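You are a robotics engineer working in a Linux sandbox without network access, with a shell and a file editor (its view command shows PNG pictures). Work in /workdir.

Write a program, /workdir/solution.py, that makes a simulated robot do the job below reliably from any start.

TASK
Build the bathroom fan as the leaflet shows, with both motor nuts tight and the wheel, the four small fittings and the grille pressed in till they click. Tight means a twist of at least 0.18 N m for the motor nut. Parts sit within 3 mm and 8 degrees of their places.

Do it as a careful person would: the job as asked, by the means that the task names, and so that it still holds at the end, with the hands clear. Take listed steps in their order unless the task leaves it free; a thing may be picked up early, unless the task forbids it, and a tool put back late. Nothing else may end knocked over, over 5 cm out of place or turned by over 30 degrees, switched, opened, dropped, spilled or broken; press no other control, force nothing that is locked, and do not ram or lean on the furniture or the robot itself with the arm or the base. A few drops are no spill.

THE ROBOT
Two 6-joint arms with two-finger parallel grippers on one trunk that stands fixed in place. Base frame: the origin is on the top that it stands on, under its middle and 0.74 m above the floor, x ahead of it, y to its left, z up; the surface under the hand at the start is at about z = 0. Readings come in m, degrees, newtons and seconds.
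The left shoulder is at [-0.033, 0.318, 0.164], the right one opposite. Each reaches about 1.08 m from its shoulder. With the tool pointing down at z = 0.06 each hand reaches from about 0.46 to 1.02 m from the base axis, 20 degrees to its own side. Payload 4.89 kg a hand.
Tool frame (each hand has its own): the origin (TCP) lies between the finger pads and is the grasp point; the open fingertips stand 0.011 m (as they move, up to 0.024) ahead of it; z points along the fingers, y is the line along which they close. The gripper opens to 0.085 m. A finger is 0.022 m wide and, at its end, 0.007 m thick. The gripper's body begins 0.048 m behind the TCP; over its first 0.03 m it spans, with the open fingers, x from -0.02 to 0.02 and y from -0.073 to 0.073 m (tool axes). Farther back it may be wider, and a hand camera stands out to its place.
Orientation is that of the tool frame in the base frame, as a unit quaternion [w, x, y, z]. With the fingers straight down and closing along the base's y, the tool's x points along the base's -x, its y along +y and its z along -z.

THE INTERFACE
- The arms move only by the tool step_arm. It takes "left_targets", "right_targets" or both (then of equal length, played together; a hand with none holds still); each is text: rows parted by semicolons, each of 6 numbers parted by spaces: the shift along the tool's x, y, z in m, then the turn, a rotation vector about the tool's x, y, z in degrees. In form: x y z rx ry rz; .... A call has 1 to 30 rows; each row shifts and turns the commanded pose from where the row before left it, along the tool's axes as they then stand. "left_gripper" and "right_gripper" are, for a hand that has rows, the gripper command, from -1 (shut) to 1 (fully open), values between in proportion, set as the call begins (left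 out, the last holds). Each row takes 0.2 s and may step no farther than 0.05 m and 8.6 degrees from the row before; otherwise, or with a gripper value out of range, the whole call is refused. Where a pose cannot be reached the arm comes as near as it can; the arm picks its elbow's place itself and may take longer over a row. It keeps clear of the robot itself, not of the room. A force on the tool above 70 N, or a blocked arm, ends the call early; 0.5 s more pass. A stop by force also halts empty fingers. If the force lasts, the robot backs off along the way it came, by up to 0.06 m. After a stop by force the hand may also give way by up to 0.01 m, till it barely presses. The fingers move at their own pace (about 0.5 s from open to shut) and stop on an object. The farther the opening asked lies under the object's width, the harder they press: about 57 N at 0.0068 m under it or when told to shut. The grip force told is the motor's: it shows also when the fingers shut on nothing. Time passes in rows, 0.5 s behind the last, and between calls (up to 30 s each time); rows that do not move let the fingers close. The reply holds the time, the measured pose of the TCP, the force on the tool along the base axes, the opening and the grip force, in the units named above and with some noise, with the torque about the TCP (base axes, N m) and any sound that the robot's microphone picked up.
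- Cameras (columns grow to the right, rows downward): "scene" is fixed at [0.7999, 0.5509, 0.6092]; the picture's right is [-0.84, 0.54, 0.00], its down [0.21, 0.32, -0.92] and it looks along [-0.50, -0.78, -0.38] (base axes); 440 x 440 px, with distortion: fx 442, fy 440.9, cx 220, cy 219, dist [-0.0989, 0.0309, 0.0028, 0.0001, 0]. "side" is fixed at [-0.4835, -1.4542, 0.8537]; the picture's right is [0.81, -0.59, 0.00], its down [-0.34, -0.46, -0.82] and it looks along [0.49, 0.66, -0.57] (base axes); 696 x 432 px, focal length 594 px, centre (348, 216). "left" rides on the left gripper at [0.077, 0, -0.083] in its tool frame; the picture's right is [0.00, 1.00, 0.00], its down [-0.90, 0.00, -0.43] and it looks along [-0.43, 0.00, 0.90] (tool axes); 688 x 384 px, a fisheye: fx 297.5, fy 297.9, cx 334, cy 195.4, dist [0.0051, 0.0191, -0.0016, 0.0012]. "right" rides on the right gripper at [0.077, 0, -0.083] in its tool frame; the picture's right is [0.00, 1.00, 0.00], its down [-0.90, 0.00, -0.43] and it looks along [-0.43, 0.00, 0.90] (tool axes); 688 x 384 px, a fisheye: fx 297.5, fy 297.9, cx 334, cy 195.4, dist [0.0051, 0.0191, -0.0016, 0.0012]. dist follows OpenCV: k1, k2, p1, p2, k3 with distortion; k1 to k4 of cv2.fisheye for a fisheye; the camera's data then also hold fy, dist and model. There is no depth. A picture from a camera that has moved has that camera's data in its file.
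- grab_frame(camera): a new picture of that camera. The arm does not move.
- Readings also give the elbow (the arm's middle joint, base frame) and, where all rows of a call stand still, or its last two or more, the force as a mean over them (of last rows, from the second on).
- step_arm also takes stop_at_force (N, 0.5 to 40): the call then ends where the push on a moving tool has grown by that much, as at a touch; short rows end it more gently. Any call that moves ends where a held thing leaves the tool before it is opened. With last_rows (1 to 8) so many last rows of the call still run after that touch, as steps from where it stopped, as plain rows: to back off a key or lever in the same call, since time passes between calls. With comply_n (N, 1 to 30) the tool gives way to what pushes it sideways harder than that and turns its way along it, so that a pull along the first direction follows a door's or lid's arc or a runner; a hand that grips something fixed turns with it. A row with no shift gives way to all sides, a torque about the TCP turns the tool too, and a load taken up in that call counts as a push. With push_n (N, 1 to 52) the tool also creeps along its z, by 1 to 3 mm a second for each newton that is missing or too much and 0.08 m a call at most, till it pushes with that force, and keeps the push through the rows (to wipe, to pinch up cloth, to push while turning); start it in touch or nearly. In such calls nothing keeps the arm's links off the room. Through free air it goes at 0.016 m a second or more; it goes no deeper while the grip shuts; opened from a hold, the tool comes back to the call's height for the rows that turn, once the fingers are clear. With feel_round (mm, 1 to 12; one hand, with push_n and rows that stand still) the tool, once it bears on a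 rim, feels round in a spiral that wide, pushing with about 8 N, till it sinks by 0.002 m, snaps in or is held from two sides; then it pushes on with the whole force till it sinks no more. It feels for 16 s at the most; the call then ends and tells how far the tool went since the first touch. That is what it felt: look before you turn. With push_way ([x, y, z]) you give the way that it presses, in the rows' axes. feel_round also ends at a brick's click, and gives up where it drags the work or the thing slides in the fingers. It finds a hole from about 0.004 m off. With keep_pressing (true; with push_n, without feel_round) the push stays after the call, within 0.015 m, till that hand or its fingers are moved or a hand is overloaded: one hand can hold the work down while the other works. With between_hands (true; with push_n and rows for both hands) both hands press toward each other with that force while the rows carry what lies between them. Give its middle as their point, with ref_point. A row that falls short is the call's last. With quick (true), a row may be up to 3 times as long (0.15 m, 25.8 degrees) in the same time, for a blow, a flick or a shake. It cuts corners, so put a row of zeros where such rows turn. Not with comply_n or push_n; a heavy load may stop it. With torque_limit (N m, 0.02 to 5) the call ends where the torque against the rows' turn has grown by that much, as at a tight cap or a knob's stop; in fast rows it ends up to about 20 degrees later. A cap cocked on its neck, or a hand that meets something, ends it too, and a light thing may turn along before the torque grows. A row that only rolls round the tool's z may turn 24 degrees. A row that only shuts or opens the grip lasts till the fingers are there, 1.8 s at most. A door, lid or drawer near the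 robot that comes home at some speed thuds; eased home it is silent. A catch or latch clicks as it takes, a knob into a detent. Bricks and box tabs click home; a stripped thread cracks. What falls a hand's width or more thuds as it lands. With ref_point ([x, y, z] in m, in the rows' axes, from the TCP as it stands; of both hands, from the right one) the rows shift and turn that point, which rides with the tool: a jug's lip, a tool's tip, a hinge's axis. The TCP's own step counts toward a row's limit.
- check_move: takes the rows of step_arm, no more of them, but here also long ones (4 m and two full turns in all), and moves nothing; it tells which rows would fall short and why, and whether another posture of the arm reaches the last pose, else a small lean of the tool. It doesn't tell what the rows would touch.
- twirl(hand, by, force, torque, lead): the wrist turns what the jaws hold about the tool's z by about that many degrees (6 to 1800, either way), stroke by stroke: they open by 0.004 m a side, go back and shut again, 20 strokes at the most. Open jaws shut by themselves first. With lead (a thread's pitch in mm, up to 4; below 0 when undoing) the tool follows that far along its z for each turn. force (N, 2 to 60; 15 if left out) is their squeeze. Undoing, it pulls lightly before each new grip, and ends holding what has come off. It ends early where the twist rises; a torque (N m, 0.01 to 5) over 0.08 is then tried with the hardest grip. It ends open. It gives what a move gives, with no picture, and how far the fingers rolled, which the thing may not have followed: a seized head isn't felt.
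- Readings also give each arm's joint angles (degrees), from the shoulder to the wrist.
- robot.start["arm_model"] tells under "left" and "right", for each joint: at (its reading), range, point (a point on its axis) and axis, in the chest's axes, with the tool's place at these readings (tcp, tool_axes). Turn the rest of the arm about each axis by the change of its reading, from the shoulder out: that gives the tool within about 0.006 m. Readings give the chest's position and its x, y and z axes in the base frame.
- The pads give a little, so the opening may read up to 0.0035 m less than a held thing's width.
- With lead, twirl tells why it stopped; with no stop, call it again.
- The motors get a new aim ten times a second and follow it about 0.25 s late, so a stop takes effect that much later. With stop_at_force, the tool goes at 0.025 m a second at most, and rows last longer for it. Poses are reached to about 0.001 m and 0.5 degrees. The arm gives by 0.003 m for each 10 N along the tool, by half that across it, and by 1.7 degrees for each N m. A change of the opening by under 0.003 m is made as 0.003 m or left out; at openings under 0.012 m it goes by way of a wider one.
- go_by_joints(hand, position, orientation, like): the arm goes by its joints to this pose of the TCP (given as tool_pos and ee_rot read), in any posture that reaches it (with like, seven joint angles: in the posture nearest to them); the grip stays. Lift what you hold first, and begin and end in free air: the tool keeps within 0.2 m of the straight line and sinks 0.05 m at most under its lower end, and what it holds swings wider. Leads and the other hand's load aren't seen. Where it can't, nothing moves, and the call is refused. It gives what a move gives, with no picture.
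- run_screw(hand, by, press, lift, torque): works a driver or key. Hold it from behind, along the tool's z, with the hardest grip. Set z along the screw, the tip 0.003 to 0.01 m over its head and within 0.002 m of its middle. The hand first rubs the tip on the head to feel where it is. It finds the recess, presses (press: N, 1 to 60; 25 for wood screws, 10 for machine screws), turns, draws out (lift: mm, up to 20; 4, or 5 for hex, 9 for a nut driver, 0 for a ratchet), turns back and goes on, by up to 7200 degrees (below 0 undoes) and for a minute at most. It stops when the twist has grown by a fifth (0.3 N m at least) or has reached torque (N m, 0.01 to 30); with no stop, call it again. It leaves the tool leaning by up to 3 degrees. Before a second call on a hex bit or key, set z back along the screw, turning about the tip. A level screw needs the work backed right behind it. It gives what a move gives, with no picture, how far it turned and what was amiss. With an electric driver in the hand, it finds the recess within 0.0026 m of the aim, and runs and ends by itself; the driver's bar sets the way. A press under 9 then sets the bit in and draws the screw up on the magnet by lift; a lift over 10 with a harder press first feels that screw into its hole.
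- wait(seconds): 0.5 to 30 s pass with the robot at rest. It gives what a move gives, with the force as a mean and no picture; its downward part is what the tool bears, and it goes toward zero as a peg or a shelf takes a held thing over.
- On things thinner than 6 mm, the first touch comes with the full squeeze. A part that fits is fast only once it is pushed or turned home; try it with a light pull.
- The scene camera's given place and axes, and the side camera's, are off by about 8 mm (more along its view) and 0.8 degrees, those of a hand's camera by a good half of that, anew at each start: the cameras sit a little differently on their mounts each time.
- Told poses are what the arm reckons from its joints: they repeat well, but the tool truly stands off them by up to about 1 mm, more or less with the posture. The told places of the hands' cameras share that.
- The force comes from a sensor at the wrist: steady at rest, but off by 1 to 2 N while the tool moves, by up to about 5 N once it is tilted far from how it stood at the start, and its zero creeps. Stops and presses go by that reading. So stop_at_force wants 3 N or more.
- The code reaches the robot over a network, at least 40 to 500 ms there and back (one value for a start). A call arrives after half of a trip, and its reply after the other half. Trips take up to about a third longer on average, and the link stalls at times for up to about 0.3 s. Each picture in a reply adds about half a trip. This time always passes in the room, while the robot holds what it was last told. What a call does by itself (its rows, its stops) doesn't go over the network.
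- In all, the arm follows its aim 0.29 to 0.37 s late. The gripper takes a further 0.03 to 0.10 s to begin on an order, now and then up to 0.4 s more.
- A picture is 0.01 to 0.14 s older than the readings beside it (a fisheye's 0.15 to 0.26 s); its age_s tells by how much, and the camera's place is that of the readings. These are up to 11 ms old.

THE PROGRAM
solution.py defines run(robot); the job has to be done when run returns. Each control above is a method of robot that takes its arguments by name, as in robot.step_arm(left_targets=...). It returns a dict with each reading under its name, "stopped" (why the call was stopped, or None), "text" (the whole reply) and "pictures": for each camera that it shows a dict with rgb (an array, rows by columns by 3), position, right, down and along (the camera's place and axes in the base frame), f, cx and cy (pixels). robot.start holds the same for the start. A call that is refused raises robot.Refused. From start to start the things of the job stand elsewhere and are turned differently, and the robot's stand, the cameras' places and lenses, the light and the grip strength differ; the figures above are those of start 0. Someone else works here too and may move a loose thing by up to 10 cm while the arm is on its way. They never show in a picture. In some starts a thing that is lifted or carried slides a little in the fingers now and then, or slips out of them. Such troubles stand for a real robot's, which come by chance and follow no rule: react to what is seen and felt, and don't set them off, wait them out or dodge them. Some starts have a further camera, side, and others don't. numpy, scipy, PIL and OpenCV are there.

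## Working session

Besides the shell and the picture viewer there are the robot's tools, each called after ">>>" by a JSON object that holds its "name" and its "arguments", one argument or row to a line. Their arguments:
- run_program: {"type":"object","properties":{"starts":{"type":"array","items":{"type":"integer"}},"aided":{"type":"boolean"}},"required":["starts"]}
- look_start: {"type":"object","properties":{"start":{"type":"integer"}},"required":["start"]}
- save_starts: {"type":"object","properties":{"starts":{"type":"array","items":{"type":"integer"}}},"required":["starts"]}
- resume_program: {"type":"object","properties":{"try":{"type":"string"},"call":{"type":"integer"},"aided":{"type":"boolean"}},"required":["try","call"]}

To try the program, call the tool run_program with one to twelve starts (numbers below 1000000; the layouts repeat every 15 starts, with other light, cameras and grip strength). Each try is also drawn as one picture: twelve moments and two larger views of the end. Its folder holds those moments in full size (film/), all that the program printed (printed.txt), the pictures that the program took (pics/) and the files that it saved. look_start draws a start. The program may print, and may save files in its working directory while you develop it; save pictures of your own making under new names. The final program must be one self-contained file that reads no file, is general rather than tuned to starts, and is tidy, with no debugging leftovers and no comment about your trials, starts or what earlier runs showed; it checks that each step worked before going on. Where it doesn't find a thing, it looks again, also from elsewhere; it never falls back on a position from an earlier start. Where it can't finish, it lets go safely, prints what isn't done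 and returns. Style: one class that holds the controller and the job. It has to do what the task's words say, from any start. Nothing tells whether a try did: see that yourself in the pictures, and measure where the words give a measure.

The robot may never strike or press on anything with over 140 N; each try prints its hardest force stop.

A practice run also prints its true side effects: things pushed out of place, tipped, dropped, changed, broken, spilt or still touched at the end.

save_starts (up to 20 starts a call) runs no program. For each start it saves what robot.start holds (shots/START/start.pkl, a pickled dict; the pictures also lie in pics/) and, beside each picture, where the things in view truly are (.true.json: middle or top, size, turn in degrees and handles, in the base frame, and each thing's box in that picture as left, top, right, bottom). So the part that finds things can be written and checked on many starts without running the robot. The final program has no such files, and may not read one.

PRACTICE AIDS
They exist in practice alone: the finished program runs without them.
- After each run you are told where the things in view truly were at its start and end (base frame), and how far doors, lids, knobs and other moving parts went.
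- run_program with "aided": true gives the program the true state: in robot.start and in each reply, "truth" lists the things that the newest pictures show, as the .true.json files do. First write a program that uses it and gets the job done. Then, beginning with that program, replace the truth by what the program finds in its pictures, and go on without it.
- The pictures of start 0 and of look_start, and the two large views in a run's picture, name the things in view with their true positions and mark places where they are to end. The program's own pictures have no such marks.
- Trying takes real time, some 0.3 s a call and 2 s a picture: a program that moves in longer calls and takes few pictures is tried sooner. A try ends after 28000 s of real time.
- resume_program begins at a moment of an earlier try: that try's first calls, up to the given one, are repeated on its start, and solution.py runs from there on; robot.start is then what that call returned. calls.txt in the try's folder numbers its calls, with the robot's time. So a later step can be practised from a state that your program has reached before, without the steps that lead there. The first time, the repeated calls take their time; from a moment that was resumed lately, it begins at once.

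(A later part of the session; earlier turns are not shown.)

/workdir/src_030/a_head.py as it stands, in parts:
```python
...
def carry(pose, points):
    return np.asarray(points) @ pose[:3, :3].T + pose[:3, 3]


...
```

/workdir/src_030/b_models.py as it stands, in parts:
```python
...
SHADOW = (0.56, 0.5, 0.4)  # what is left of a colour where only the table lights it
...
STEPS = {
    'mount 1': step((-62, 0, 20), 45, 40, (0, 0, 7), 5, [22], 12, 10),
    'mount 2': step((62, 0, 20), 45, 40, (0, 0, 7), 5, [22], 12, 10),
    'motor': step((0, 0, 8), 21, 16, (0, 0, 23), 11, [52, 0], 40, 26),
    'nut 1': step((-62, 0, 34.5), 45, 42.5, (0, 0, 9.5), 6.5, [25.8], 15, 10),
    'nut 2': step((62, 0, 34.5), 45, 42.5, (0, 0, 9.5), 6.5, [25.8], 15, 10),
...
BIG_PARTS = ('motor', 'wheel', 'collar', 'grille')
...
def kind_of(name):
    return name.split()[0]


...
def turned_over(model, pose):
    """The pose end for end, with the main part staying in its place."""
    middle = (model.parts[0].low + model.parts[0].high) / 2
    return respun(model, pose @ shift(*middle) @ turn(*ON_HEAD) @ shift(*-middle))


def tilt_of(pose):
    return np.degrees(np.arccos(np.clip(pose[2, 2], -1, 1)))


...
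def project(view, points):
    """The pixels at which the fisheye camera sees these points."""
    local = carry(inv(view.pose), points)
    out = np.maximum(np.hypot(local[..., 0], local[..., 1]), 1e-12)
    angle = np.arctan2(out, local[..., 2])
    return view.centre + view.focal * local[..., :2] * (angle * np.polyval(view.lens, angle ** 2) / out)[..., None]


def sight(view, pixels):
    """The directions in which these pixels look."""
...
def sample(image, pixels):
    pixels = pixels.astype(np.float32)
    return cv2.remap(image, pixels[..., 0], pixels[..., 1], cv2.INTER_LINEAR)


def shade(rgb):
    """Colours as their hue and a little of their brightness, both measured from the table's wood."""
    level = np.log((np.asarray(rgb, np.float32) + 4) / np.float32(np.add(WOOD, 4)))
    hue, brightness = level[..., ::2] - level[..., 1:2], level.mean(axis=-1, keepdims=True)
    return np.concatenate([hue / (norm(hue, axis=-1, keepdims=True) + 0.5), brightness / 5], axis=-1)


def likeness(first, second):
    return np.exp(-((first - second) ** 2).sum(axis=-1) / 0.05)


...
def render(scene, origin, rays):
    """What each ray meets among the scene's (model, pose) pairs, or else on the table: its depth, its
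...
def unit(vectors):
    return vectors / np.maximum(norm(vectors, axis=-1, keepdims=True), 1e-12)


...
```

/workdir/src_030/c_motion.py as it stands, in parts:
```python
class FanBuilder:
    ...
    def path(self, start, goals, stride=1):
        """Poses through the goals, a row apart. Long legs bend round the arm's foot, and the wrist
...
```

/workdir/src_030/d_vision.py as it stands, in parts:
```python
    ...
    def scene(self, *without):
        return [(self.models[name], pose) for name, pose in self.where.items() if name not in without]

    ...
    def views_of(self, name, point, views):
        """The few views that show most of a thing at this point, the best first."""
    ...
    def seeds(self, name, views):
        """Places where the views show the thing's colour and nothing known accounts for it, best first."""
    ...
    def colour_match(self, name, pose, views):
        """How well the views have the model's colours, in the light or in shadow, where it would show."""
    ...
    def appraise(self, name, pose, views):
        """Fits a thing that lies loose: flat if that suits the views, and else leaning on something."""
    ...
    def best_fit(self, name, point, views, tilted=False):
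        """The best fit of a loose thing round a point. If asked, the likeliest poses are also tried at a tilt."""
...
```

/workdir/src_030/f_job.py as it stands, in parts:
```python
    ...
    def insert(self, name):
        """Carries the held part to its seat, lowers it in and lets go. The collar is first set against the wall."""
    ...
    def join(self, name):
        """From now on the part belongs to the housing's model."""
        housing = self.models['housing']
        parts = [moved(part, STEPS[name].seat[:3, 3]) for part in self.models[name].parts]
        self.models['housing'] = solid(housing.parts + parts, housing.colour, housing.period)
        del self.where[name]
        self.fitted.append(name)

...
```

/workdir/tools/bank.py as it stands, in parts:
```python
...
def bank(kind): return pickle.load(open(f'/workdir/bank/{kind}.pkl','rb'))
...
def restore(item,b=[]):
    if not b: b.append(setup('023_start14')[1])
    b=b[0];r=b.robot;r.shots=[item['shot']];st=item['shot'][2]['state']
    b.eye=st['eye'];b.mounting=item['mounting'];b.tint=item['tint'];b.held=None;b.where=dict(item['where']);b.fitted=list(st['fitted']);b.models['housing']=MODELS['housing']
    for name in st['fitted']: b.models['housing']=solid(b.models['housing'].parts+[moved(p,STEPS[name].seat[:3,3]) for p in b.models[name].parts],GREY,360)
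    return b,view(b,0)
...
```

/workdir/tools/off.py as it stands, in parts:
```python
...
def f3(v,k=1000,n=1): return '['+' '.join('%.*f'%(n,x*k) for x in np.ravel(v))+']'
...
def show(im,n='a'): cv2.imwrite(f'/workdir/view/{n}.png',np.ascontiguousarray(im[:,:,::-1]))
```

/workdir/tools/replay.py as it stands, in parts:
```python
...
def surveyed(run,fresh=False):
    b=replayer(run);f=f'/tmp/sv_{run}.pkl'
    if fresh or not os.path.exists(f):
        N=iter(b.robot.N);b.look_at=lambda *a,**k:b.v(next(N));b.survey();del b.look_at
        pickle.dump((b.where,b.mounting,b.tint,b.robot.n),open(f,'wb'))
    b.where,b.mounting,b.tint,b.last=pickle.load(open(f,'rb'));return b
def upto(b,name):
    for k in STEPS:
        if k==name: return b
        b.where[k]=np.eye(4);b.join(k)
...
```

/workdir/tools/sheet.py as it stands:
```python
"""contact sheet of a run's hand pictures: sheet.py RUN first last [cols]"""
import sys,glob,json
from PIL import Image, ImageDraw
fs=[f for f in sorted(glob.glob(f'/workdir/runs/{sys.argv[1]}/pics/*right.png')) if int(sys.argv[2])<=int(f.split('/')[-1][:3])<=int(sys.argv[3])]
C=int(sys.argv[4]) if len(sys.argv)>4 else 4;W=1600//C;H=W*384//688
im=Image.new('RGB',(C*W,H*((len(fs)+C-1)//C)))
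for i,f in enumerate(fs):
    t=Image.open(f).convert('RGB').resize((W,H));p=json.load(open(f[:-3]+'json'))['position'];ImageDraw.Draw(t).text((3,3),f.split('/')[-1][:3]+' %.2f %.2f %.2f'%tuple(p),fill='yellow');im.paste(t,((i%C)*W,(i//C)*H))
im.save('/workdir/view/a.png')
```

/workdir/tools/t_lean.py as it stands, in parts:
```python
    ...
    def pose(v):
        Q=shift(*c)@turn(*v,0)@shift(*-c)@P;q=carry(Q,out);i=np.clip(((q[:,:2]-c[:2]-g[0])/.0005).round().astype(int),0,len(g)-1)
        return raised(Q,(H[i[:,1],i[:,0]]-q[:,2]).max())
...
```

View /workdir/view/a.png

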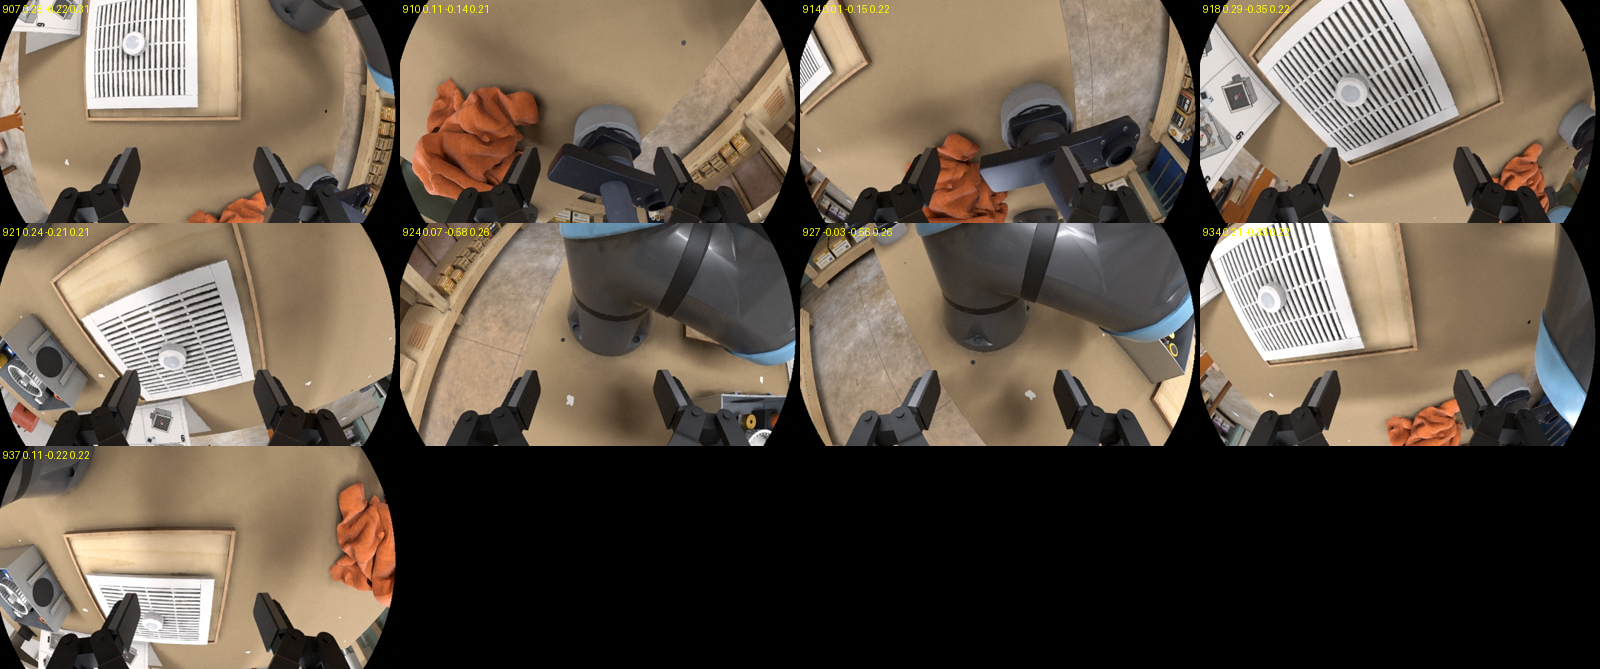

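View /workdir/runs/030_start83/film.png

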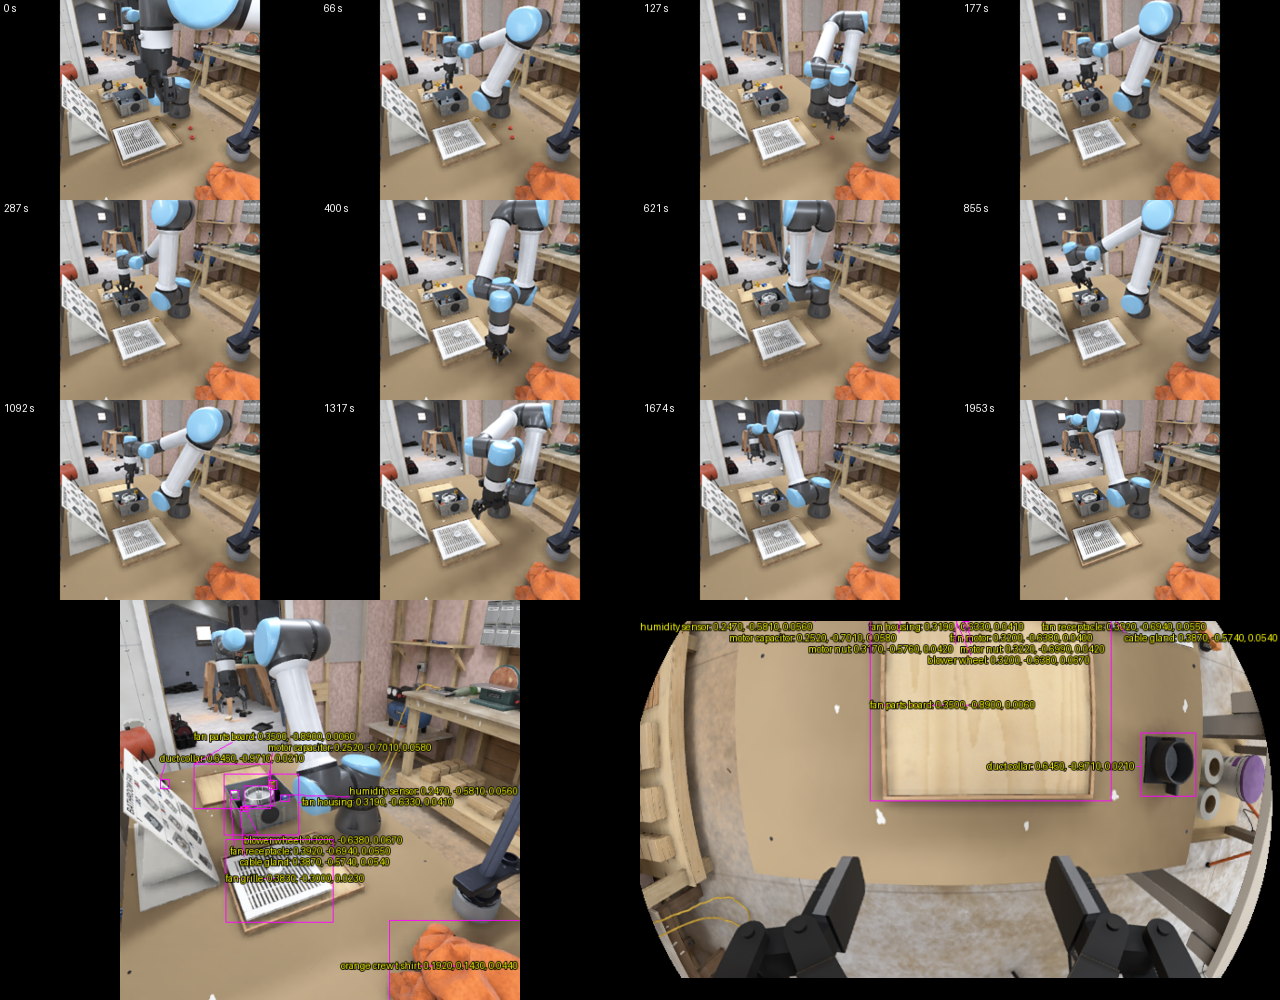

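```bash
cd /workdir && cat runs/030_start90/printed.txt; cat > tools/calls.py <<'E'
"""calls.py RUN firstpic lastpic: compact list of the calls between two pictures"""
import sys,glob
R=f'/workdir/runs/{sys.argv[1]}/';L=open(R+'calls.txt').read().splitlines()
N=sorted(int(f.split('/')[-1].split('_')[0]) for f in glob.glob(R+'pics/*right.png'))[1:]
m=dict(zip([i for i,l in enumerate(L) if 'grab_frame' in l],N))
a=min(i for i in m if m[i]>=int(sys.argv[2]));z=max(i for i in m if m[i]<=int(sys.argv[3]));z=len(L) if z==max(m) else z
T=[float(l.split()[1]) for l in L]
print(' | '.join(L[i].split()[0]+(' PIC%d @%.0f'%(m[i],T[i]) if i in m else ' c' if 'check' in L[i] else ' %.1f'%(T[i]-T[i-1])) for i in range(a,min(z+1,len(L)))))
E
python3 tools/calls.py 030_start90 460 600; python3 tools/sheet.py 030_start90 467 600 4
```

```text
mount 1: it is no longer there
capacitor: it does not sit in the fingers as it should
capacitor: it does not find its way in
The fan is built.
424 PIC467 @718 | 425 c | 426 1.2 | 427 2.6 | 428 PIC472 @722 | 429 c | 430 c | 431 3.0 | 432 PIC476 @728 | 433 c | 434 c | 435 1.0 | 436 2.8 | 437 1.8 | 438 PIC482 @737 | 439 1.3 | 440 5.3 | 441 c | 442 2.0 | 443 PIC487 @746 | 444 c | 445 3.2 | 446 PIC490 @750 | 447 c | 448 c | 449 2.4 | 450 PIC494 @755 | 451 c | 452 1.2 | 453 3.2 | 454 PIC499 @760 | 455 c | 456 c | 457 2.0 | 458 PIC503 @767 | 459 c | 460 c | 461 1.2 | 462 3.0 | 463 PIC508 @774 | 464 c | 465 c | 466 1.0 | 467 2.8 | 468 1.8 | 469 PIC514 @786 | 470 1.3 | 471 1.4 | 472 c | 473 3.8 | 474 2.1 | 475 1.0 | 476 1.4 | 477 c | 478 c | 479 3.6 | 480 PIC526 @803 | 481 c | 482 1.2 | 483 2.6 | 484 PIC530 @807 | 485 c | 486 c | 487 2.5 | 488 PIC534 @812 | 489 c | 490 c | 491 1.4 | 492 3.6 | 493 PIC539 @819 | 494 c | 495 c | 496 1.0 | 497 2.8 | 498 1.9 | 499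 PIC545 @827 | 500 1.2 | 501 1.4 | 502 c | 503 3.8 | 504 2.1 | 505 1.6 | 506 1.4 | 507 c | 508 c | 509 2.4 | 510 PIC556 @842 | 511 c | 512 c | 513 1.0 | 514 2.8 | 515 1.9 | 516 PIC563 @849 | 517 1.3 | 518 1.3 | 519 c | 520 4.2 | 521 PIC568 @857 | 522 3.7 | 523 PIC570 @861 | 524 1.4 | 525 1.3 | 526 1.6 | 527 15.6 | 528 4.0 | 529 c | 530 2.6 | 531 PIC578 @888 | 532 c | 533 3.2 | 534 PIC582 @892 | 535 c | 536 3.2 | 537 PIC585 @896 | 538 c | 539 3.2 | 540 PIC588 @900 | 541 c | 542 6.2 | 543 PIC591 @910 | 544 3.8 | 545 PIC593 @914
```

View /workdir/view/a.png

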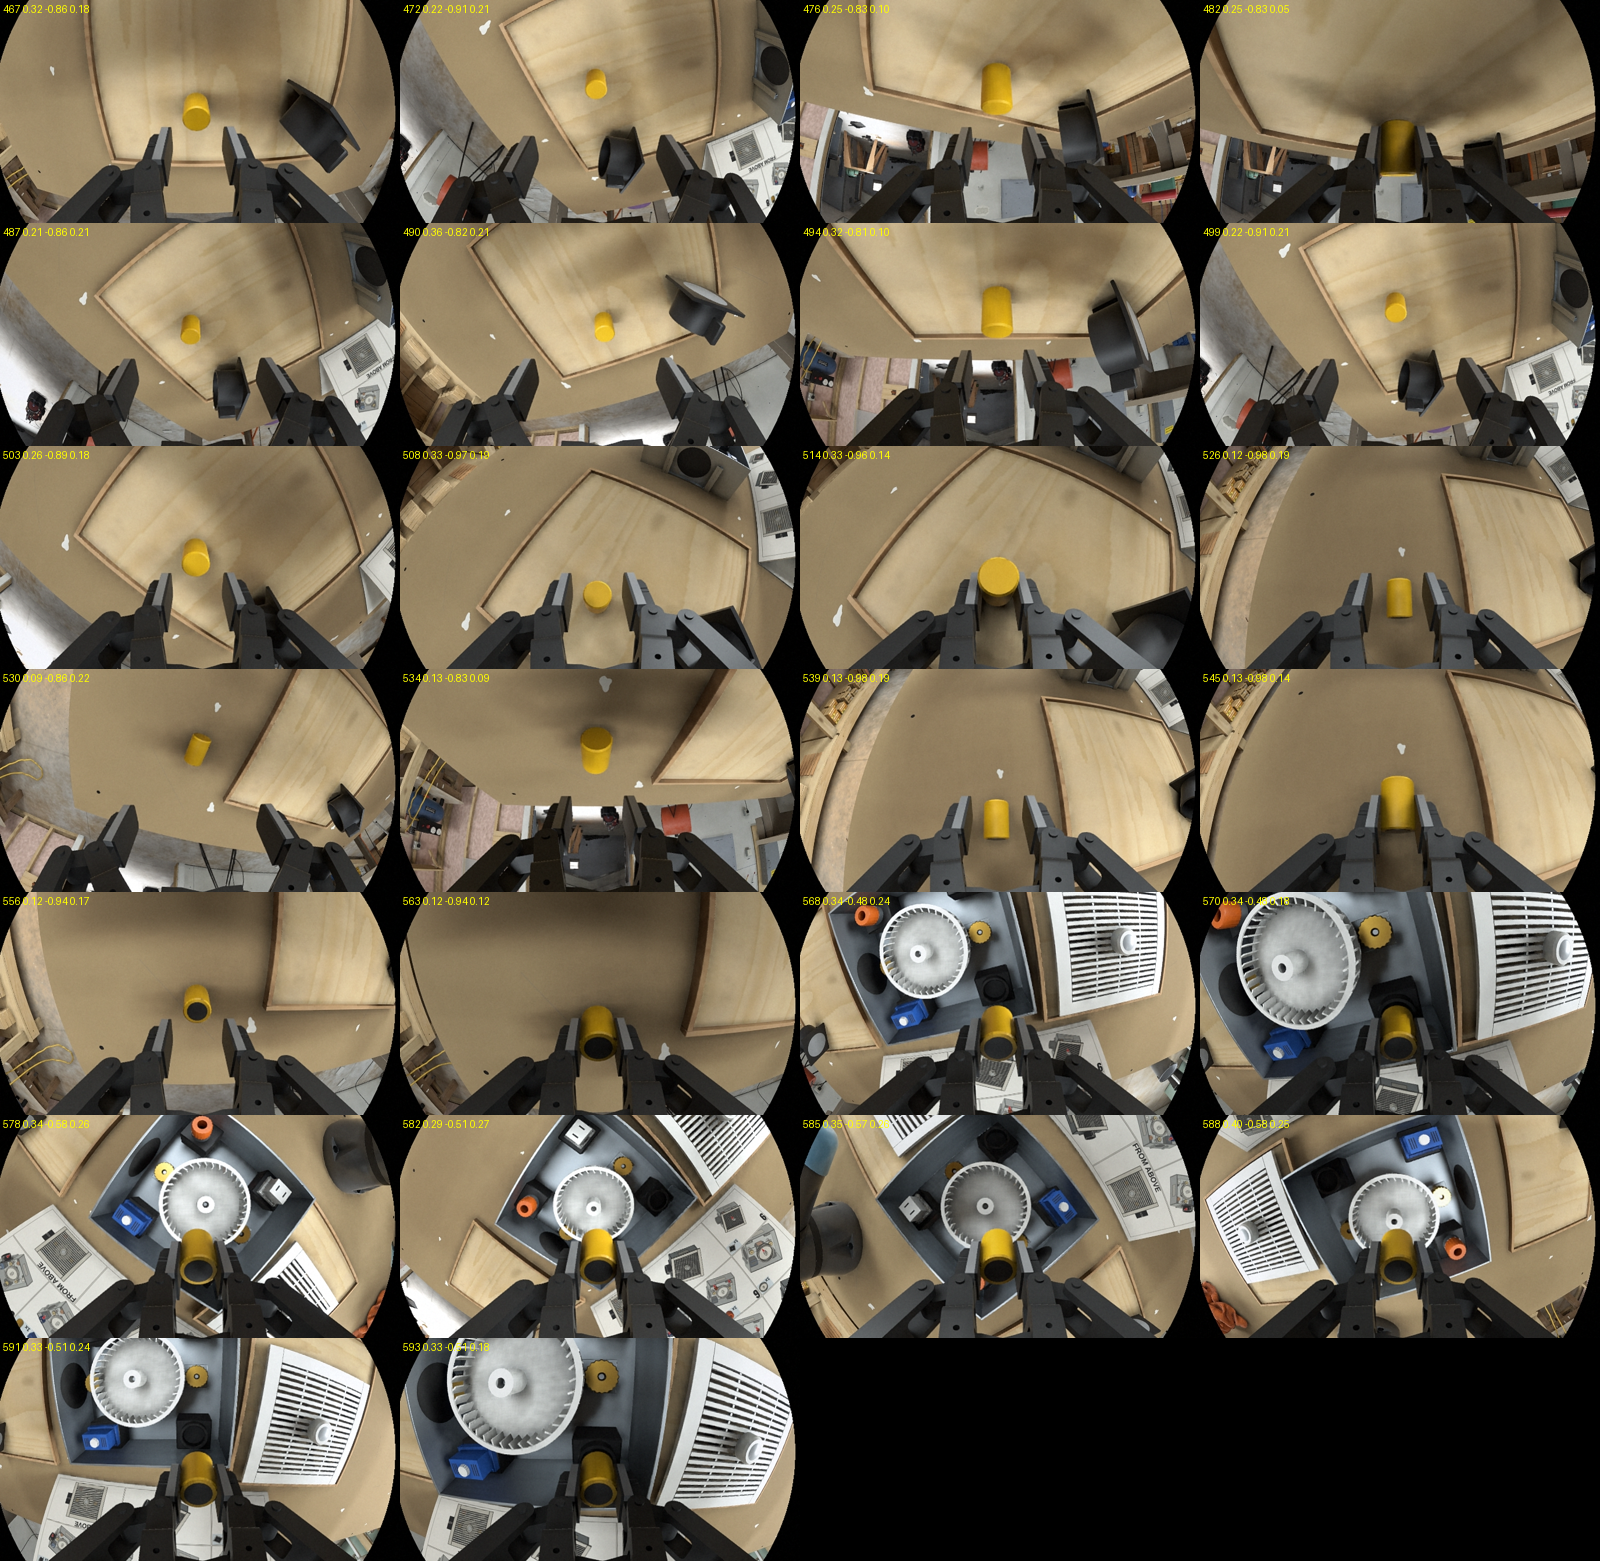

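```bash
cd /workdir && cat > /tmp/r87c.py <<'E'
import sys;sys.path.insert(0,'/workdir/tools')
from replay import *
b=surveyed('030_start87');P=np.array([.073,-.255,.008]);T=[]
for ns in (b.robot.N[:9],b.robot.N[9:18],b.robot.N[18:27]):
    V=[b.v(n) for n in ns]
    print([f3(p,1,3) for p in b.seeds('nut 2',V)[:8]])
    near=b.views_of('nut 2',P,V);f=b.best_fit('nut 2',P,V);print(len(near),'share %.2f count %d merit %.2f'%(f.share,f.count,f.merit),tilt_of(f.pose))
    for v in V:
        u=project(v,P[None])[0].astype(int)
        if sample(v.clear,project(v,P[None])[None])[0,0]>.5:
            im=np.pad(np.clip(v.image*1.3,0,255).astype(np.uint8),((50,50),(50,50),(0,0)))[u[1]:u[1]+100,u[0]:u[0]+100];T.append(cv2.resize(im,(300,300)));print(u,unit(P-v.pose[:3,3])[2].round(2))
show(np.hstack(T[:6]))
E
export OMP_NUM_THREADS=1; python3 /tmp/r87c.py; cat tools/bank.py
```

```text
['[0.069 -0.254 0.008]', '[0.360 -0.971 0.030]', '[0.348 -1.008 0.039]', '[0.239 -0.400 0.029]']
3 share 0.60 count 180 merit 0.58 0.0
[531  86] -0.77
[515 120] -0.82
[640 180] -0.54
[ 36 111] -0.55
['[0.072 -0.251 0.008]', '[0.363 -0.967 0.021]', '[0.352 -1.007 0.038]', '[0.237 -0.385 0.029]']
3 share 0.56 count 177 merit 0.52 0.0
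[619  88] -0.58
[517 256] -0.75
[641 177] -0.53
[ 32 114] -0.54
['[0.069 -0.251 0.008]', '[0.357 -0.982 0.039]', '[0.348 -1.004 0.039]']
2 share 0.44 count 117 merit 0.33 0.0
[640 178] -0.53
[ 32 113] -0.54
"""bank of close views of loose parts with truth: python3 tools/bank.py RUNGLOB.. -> /workdir/bank/<kind>.pkl"""
import sys;sys.path.insert(0,'/workdir/tools')
from z import *
import os
os.makedirs('/workdir/bank',exist_ok=True)
def bank(kind): return pickle.load(open(f'/workdir/bank/{kind}.pkl','rb'))
class Nobody:
    def check_move(s,**k): return {'text':''}
def restore(item,b=[]):
    if not b: b.append(setup('023_start14')[1])
    b=b[0];r=b.robot;r.shots=[item['shot']];st=item['shot'][2]['state']
    b.eye=st['eye'];b.mounting=item['mounting'];b.tint=item['tint'];b.held=None;b.where=dict(item['where']);b.fitted=list(st['fitted']);b.models['housing']=MODELS['housing']
    for name in st['fitted']: b.models['housing']=solid(b.models['housing'].parts+[moved(p,STEPS[name].seat[:3,3]) for p in b.models[name].parts],GREY,360)
    return b,view(b,0)
if __name__=='__main__':
    out={}
    for d in sorted(sum([glob.glob(f'/workdir/runs/{g}') for g in sys.argv[1:]],[])):
        shots=pickle.load(open(d+'/shots.pkl','rb'));states=[s[2]['state'] for s in shots if 'state' in s[2]]
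        if not states: continue
        last=states[-1];full=next((s['where'] for s in states if len(s['where'])>6),{});seen={}
        for n,p,rep in shots:
            if 'state' not in rep: continue
            for t in rep.get('truth',[]):
                k=KIND.get(t['name']);dv=np.subtract(t['centre'],p['position'])
                if k in (None,'board','housing','grille') or norm(dv)>(.24 if k in('collar','motor','wheel') else .21) or unit(dv)@p['along']<.88: continue
                if t['centre'][2]>(.055 if k=='collar' else .045 if k=='motor' else .025): continue
                if any(norm(np.subtract(t['centre'],h['centre'])[:2])<.13 for h in rep['truth'] if h['name']=='fan housing') and k!='collar': continue
                key=(k,tuple(np.round(np.array(t['centre'])*100)),round(t.get('tilt',0)/30))
                if any(unit(dv)@s>.97 for s in seen.setdefault(key,[])) or len(seen[key])>3: continue
                seen[key].append(unit(dv));w=rep['state']['where'] if len(rep['state']['where'])>3 else full
                out.setdefault(k,[]).append(dict(run=d[14:],n=n,shot=(n,p,{**rep,'truth':None}),t=t,mounting=last['mounting'],tint=last['tint'],where={a:P for a,P in w.items() if kind_of(a)!=k}))
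    for k,v in out.items(): pickle.dump(v,open(f'/workdir/bank/{k}.pkl','wb'));print(k,len(v),sorted({round(i['t'].get('tilt',0)/10)*10 for i in v}))
```

View /workdir/view/a.png

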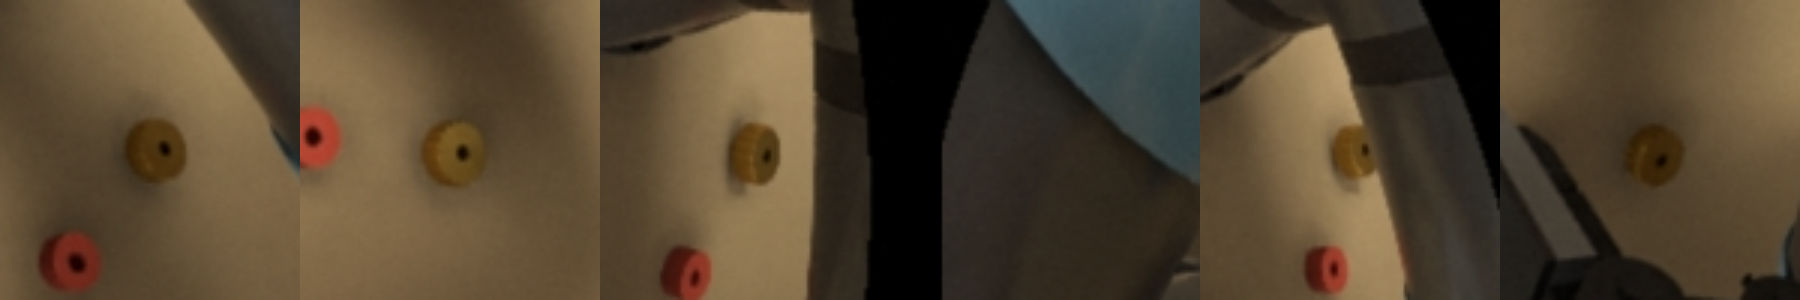

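```bash
cd /workdir; cat > /tmp/col.py <<'E'
import sys;sys.path.insert(0,'/workdir/tools')
from bank import *
def markings(b,name,pose,views):
    model,tot=b.models[name],0
    for view in views:
        outline = project(view, carry(pose, model.corners))
        pixels = np.dstack(np.meshgrid(*np.linspace(outline.min(axis=0), outline.max(axis=0), 36).T))
        seen = render([(model, pose)] + b.scene(name), view.pose[:3, 3], sight(view, pixels).reshape(-1, 3))
        shown = (seen.owner == 0) & (sample(view.clear, pixels).ravel() > 0.99)
        shades=sample(view.shades, pixels).reshape(-1, 3)
        def match(c): lit=c*seen.light[:,None];return np.maximum(likeness(shades, shade(lit)), likeness(shades, shade(lit * SHADOW)))
        marked = cv2.erode(np.uint8(shown & (seen.colour != model.colour).any(axis=1)).reshape(36, 36), np.ones((3, 3))).ravel() > 0
        tot+=(match(seen.colour)-match(np.array(model.colour)))[marked].sum()
    return tot
if __name__=='__main__':
  for kind in sys.argv[1:]:
    name=[n for n in STEPS if kind_of(n)==kind][0];B=bank(kind);B=B[::max(1,len(B)//45)];R=[]
    for it in B:
        b,v=restore(it);b.fitted=[];m=b.models[name];f=b.best_fit(name,np.array(it['t']['centre']),[v]);g=b.appraise(name,turned_over(m,f.pose),[v])
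        R.append((it['t'].get('tilt',0),tilt_of(f.pose),f.share,b.colour_match(name,f.pose,[v]),f.weight-g.weight,markings(b,name,f.pose,[v]),markings(b,name,g.pose,[v])))
    R=np.array(R);ok=abs(R[:,0]-R[:,1])<20
    print(kind,len(R),'ok',ok.sum(),'colours pct0/5/20/50',np.percentile(R[ok,3],[0,5,20,50]).round(2),'share',np.percentile(R[ok,2],[0,5,20,50]).round(2))
    if len(m.rests)>2 and kind not in BIG_PARTS: print('  (truth,found,margin,mark,mark flipped)',' '.join('(%.0f %.0f|%.0f %.0f %.0f)'%tuple(r[[0,1,4,5,6]]) for r in R if r[4]<25 or r[5]<r[6]-3 or abs(r[0]-r[1])>20))
E
export OMP_NUM_THREADS=1; (python3 /tmp/col.py capacitor nut gland collar mount > /tmp/c1.txt 2>&1 &) ; python3 /tmp/col.py receptacle sensor motor wheel; sleep 20; cat /tmp/c1.txt
```

```text
receptacle 65 ok 63 colours pct0/5/20/50 [0.56 0.67 0.8  0.86] share [0.59 0.69 0.79 0.88]
  (truth,found,margin,mark,mark flipped) (90 90|1 0 0) (90 90|0 0 0) (90 90|1 0 0) (90 90|13 0 0) (90 90|2 0 0) (90 90|0 0 0) (90 90|2 0 0) (90 90|1 0 0) (90 90|0 0 0) (90 90|18 0 0) (90 90|1 0 0) (90 90|1 0 0) (90 90|1 0 0) (90 90|0 0 0) (90 90|4 0 0) (90 90|0 0 0) (90 90|18 0 -1) (90 90|1 0 0) (180 90|13 0 0) (180 90|1 0 0) (90 90|2 0 0) (90 90|11 0 0) (90 90|4 0 0) (90 90|0 0 0) (180 180|17 0 -2) (180 180|16 0 -5) (90 90|0 0 0) (90 90|-3 0 0) (90 90|2 0 0) (90 90|17 0 0) (90 90|1 0 0) (90 90|5 0 0)
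sensor 34 ok 34 colours pct0/5/20/50 [0.66 0.67 0.69 0.76] share [0.9  0.91 0.93 0.97]
  (truth,found,margin,mark,mark flipped) 
motor 29 ok 29 colours pct0/5/20/50 [0.77 0.8  0.82 0.84] share [0.8  0.81 0.82 0.85]
wheel 28 ok 28 colours pct0/5/20/50 [0.76 0.78 0.84 0.87] share [0.79 0.8  0.81 0.84]
```

```bash
sleep 30; cat /tmp/c1.txt
```

```text
capacitor 72 ok 72 colours pct0/5/20/50 [0.25 0.46 0.67 0.74] share [0.63 0.71 0.81 0.87]
  (truth,found,margin,mark,mark flipped) (90 90|2 0 0) (90 90|16 34 0) (90 90|5 -14 0) (90 90|20 0 -42) (90 90|2 0 -1) (90 90|9 16 0) (90 90|2 0 9) (90 90|4 0 0) (90 90|4 0 -61) (90 90|12 -2 0) (90 90|9 0 -6) (90 90|1 0 0) (90 90|25 49 0) (90 90|11 0 0) (90 90|6 0 0) (90 90|10 0 0) (90 90|4 0 0) (90 90|18 0 -119) (90 90|-5 0 -2) (90 90|-4 16 0) (90 90|-2 0 22) (90 90|11 0 0) (90 90|7 0 0) (0 0|10 0 0) (90 90|3 0 -27) (90 90|3 0 0) (90 90|5 0 0)
nut 66 ok 63 colours pct0/5/20/50 [0.56 0.64 0.78 0.81] share [0.64 0.7  0.78 0.84]
  (truth,found,margin,mark,mark flipped) (0 0|15 -2 -3) (180 0|11 -3 -6) (0 0|22 -1 -3) (0 0|2 -1 -1) (180 180|19 -4 -7) (180 180|1 -1 -1) (0 0|12 -4 -4) (0 0|15 -3 -3) (0 0|10 0 0) (0 0|18 -1 -3) (0 0|24 -3 -2) (30 90|7 0 0) (0 0|23 -0 -3) (90 90|20 0 0) (0 0|15 -0 -0) (0 0|24 -1 -2) (30 0|19 -21 -16) (0 0|16 0 0)
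gland 22 ok 22 colours pct0/5/20/50 [0.54 0.67 0.7  0.73] share [0.67 0.69 0.77 0.82]
  (truth,found,margin,mark,mark flipped) 
collar 64 ok 47 colours pct0/5/20/50 [0.17 0.44 0.59 0.67] share [0.26 0.36 0.77 0.85]
mount 63 ok 63 colours pct0/5/20/50 [0.63 0.71 0.79 0.84] share [0.71 0.82 0.88 0.94]
```

```bash
cd /workdir && cat > /tmp/r83.py <<'E'
import sys;sys.path.insert(0,'/workdir/tools')
from replay import *
b=surveyed('030_start83');upto(b,'collar');print(b.where.keys())
orate=b.rate
def rate(name,f,views):
    f=orate(name,f,views);f.col=b.colour_match(name,f.pose,views);return f
b.rate=rate
def tryit(ns,k=6):
    V=[b.v(n) for n in ns];b.where.pop('collar',None)
    for p in b.seeds('collar',V)[:k]:
        f=b.best_fit('collar',p,V);print('  ',f3(p,1,2),'share %.2f count %d col %.2f merit %.2f tilt %.0f'%(f.share,f.count,f.col,f.merit,tilt_of(f.pose)),f3(f.pose[:3,3],1,3))
for ns in ((567,570),(567,570,573,577,580,583),(605,608,611,614,617),(675,678),(668,672),(682,685),(634,637)): print(ns);tryit(ns)
print('true place')
for ns in ((567,570),(605,608,611)):
    V=[b.v(n) for n in ns];f=b.best_fit('collar',np.array([.645,-.971,.03]),V);print('share %.2f count %d col %.2f merit %.2f tilt %.0f'%(f.share,f.count,f.col,f.merit,tilt_of(f.pose)),f3(f.pose[:3,3],1,3))
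E
export OMP_NUM_THREADS=1; time python3 /tmp/r83.py
```

```text
dict_keys(['foot', 'housing', 'board 1', 'board 2', 'grille', 'collar'])
(567, 570)
(567, 570, 573, 577, 580, 583)
   [0.18 -0.31 0.04] share 0.36 count 419 col 0.26 merit 0.13 tilt 90 [0.177 -0.336 0.021]
   [0.36 -0.39 0.04] share 0.58 count 459 col 0.49 merit 0.55 tilt 90 [0.378 -0.338 0.041]
   [0.24 -0.73 0.04] share 0.00 count 479 col 0.56 merit -0.02 tilt 90 [0.266 -0.730 0.021]
   [0.05 -0.46 0.04] share 0.00 count 139 col 0.55 merit -0.02 tilt 90 [0.010 -0.442 0.058]
   [0.23 -0.54 0.04] share 0.00 count 392 col 0.57 merit -0.02 tilt 90 [0.208 -0.563 0.024]
   [0.40 -0.54 0.04] share 0.00 count 229 col 0.53 merit -0.02 tilt 0 [0.366 -0.518 0.000]
(605, 608, 611, 614, 617)
   [0.05 -0.04 0.04] share 0.38 count 338 col 0.69 merit 0.38 tilt 90 [-0.017 -0.040 0.038]
   [0.35 -0.58 0.04] share 0.00 count 253 col 0.72 merit 0.01 tilt 90 [0.333 -0.547 0.024]
   [0.38 -0.25 0.04] share 0.53 count 925 col 0.63 merit 0.53 tilt 90 [0.354 -0.212 0.041]
   [0.40 -0.54 0.04] share 0.31 count 555 col 0.61 merit 0.31 tilt 0 [0.369 -0.564 0.040]
   [0.24 -0.55 0.04] share 0.42 count 211 col 0.55 merit 0.40 tilt 90 [0.309 -0.573 0.078]
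   [0.23 -0.72 0.04] share 0.37 count 476 col 0.48 merit 0.33 tilt 90 [0.260 -0.659 0.115]
(675, 678)
   [0.32 -0.47 0.04] share 0.44 count 227 col 0.49 merit 0.41 tilt 90 [0.306 -0.469 0.021]
   [0.26 -0.49 0.04] share 0.29 count 308 col 0.58 merit 0.28 tilt 90 [0.318 -0.536 0.038]
   [0.30 -0.24 0.04] share 0.48 count 477 col 0.45 merit 0.43 tilt 0 [0.300 -0.258 0.020]
   [0.40 -0.25 0.04] share 0.50 count 912 col 0.57 merit 0.49 tilt 90 [0.398 -0.210 0.041]
   [0.31 -0.34 0.04] share 0.45 count 502 col 0.63 merit 0.44 tilt 90 [0.337 -0.299 0.041]
   [0.40 -0.35 0.04] share 0.52 count 654 col 0.48 merit 0.48 tilt 0 [0.375 -0.328 0.020]
(668, 672)
(682, 685)
   [0.22 -0.26 0.04] share 0.55 count 256 col 0.95 merit 0.61 tilt 0 [0.214 -0.241 0.006]
   [0.37 -0.42 0.04] share 0.30 count 334 col 0.81 merit 0.33 tilt 90 [0.406 -0.411 0.044]
   [0.32 -0.35 0.04] share 0.11 count 251 col 0.82 merit 0.15 tilt 0 [0.316 -0.321 0.020]
   [0.30 -0.58 0.04] share 0.04 count 23 col 0.80 merit -0.08 tilt 90 [0.306 -0.644 0.024]
   [0.22 -0.39 0.04] share 0.24 count 489 col 0.84 merit 0.28 tilt 0 [0.218 -0.392 0.006]
   [0.19 -0.52 0.04] share 0.24 count 608 col 0.48 merit 0.20 tilt 90 [0.156 -0.453 0.021]
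(634, 637)
   [0.25 -0.51 0.04] share 0.24 count 264 col 0.35 merit 0.13 tilt 90 [0.231 -0.469 0.021]
   [0.36 -0.25 0.04] share 0.50 count 762 col 0.58 merit 0.49 tilt 90 [0.359 -0.243 0.058]
   [0.35 -0.49 0.04] share 0.37 count 331 col 0.67 merit 0.38 tilt 90 [0.350 -0.540 0.038]
   [0.39 -0.35 0.04] share 0.50 count 878 col 0.49 merit 0.47 tilt 90 [0.408 -0.391 0.041]
   [0.15 -0.39 0.04] share 0.00 count 45 col 0.49 merit -0.12 tilt 0 [0.125 -0.416 0.020]
true place
share 0.95 count 295 col 0.65 merit 0.95 tilt 90 [0.645 -0.926 0.021]
share 0.90 count 681 col 0.71 merit 0.92 tilt 90 [0.644 -0.927 0.021]
real	1m50.213s
user	1m48.641s
sys	0m0.369s
```

```bash
cd /workdir && cat dev/j.py; cat build.py; cat tools/sub.py; ls dev; grep -l "does not sit" runs/02[2-5]*/log.txt | tr '\n' ' '
```

```text
KIND={'fan housing':'housing','motor mount':'mount','fan motor':'motor','duct collar':'collar','motor nut':'nut','motor capacitor':'capacitor','blower wheel':'wheel','fan grille':'grille','fan receptacle':'receptacle','cable gland':'gland','humidity sensor':'sensor','fan parts board':'board','fan grille board':'board'}
def main(r):
    class B(FanBuilder):
        def trace(b,what,value,pose):
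            name=b.held.name if what=='load' else what.replace(' seated','').replace(' sought','');extra=''
            if pose is not None and name in b.models:
                m=MODELS[kind_of(name)];c=carry(pose,m.centre);extra=f3(c)+' tilt %.0f yaw %.1f'%(tilt_of(pose),bearing(pose[:3,0]))
                if what=='load': extra+=' slid '+f3(carry(inv(b.tool()),c)-carry(inv(b.held.grip),m.centre))
                T=[t for t in r.truth or [] if KIND.get(t['name'])==kind_of(name)]
                if T: t=min(T,key=lambda t:norm(c-t['centre']));extra+=' | err '+f3(c-t['centre'])+' tilt %s yaw %s'%(t.get('tilt'),t['yaw'])
            r.log('   >>',what,'%.4g'%value,extra)
        def snapshot(b):
            v=FanBuilder.snapshot(b);r.shots[-1][2]['state']=dict(eye=b.eye,mounting=b.mounting,tint=b.tint,where=dict(b.where),fitted=list(b.fitted),held=b.held and dict(vars(b.held)));return v
        def survey(b):
            FanBuilder.survey(b)
            for n in b.models:
                if n in b.where: b.trace(n,0,b.where[n])
                elif n not in b.fitted: r.log('   >> MISSING',n);print('missing',n)
        def install(b,name):
            r.log('=====',name,'cpu %.0f'%time.process_time());r.save()
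            return FanBuilder.install(b,name) and name!=globals().get('UNTIL')
    S=globals().get('STATE')
    if S:
        r.start={**{k:v for k,v in S.items() if k!='state'},**r.start};r.last={**r.start,**r.last};r.last.pop('pictures',0);r.last.pop('truth',0)
    if S: r.start['pictures']={'right':dict(position=[0,0,0],right=[1,0,0],down=[0,1,0],along=[0,0,1])}
    if 'FRESH' in globals():
        r.start={**ARM,**r.start,**r.wait(seconds=.5)};r.last={**r.start};r.last.pop('pictures',0);r.last.pop('truth',0);r.start['pictures']=r.grab_frame(camera='right')['pictures']
        b=B(r)
        for n in list(STEPS)[:FRESH]: b.where[n]=0;b.join(n)
        b.where.update(globals().get('KNOWN_BOARDS',{}));b.survey()
        for n in list(STEPS)[FRESH:]:
            if not b.install(n): break
        b.clear_hand();print('fitted:',b.fitted);return
    b=B(r)
    if S:
        st=S['state'];b.eye=st['eye'];b.mounting=st['mounting'];b.tint=st['tint'];b.where=st['where'];b.held=st['held'] and Record(**st['held'])
        for n in st['fitted']+globals().get('DONE',[]):
            b.where.pop(n,0);b.fitted.append(n);b.models['housing']=solid(b.models['housing'].parts+[moved(p,STEPS[n].seat[:3,3]) for p in b.models[n].parts],GREY,360)
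        if 'experiment' in globals(): return experiment(b,r)
        for n in globals().get('ONLY',STEPS):
            if n not in b.fitted and not b.install(n): break
        print('fitted:',b.fitted)
    elif 'ORDER' in globals():
        b.park_left_hand();b.survey()
        for n in ORDER:
            if not b.install(n) and b.held: b.set_down()
        print('not fitted:',[n for n in STEPS if n not in b.fitted])
    else: b.build()
import sys,glob,pickle,base64,re,types
s=''.join(open(f).read() for f in sorted(glob.glob('/workdir/src/*.py')))
if len(sys.argv)>1:
    s+='\n\n'+open('/workdir/dev/base.py').read()
    for a in sys.argv[1:]:
        if a[0]=='@':
            run,n=a[1:].split(':');rep=[x[2] for x in pickle.load(open(glob.glob(f'/workdir/runs/{run}*/shots.pkl')[0],'rb')) if int(x[0])<=int(n) and 'state' in x[2]][-1]
            rep={k:v for k,v in rep.items() if k in('state','arm_model','chest position')}
            s+='\n\nSTATE=pickle.loads(__import__("base64").b64decode(%r))\n'%base64.b64encode(pickle.dumps(rep))
        else: s+='\n\n'+(open(f'/workdir/dev/{a}.py').read() if '=' not in a else a+'\n')
else:
    s=''.join(l for l in s.splitlines(True) if 'self.trace(' not in l)+'\n\ndef run(robot):\n    FanBuilder(robot).build()\n'
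open('/workdir/solution.py','w').write(s)
compile(s,'solution.py','exec')
def sub(f,a,b,n=1):
    f='/workdir/'+f;t=open(f).read();assert a in t,(f,a);open(f,'w').write(t.replace(a,b) if n==0 else t.replace(a,b,n))
def between(f,a,b,new):
    f='/workdir/'+f;t=open(f).read();i=t.index(a);j=t.index(b,i) if b else len(t);open(f,'w').write(t[:i]+new+t[j:])
arm.py
base.py
d1.py
e1.py
j.py
m1.py
m2.py
m3.py
m4.py
m5.py
mlib.py
r1.py
r2.py
r3.py
runs/023_start1/log.txt runs/023_start10/log.txt runs/023_start12/log.txt runs/023_start21/log.txt runs/023_start9/log.txt runs/024_start31/log.txt runs/024_start39/log.txt runs/025_start44/log.txt runs/025_start48/log.txt 
```

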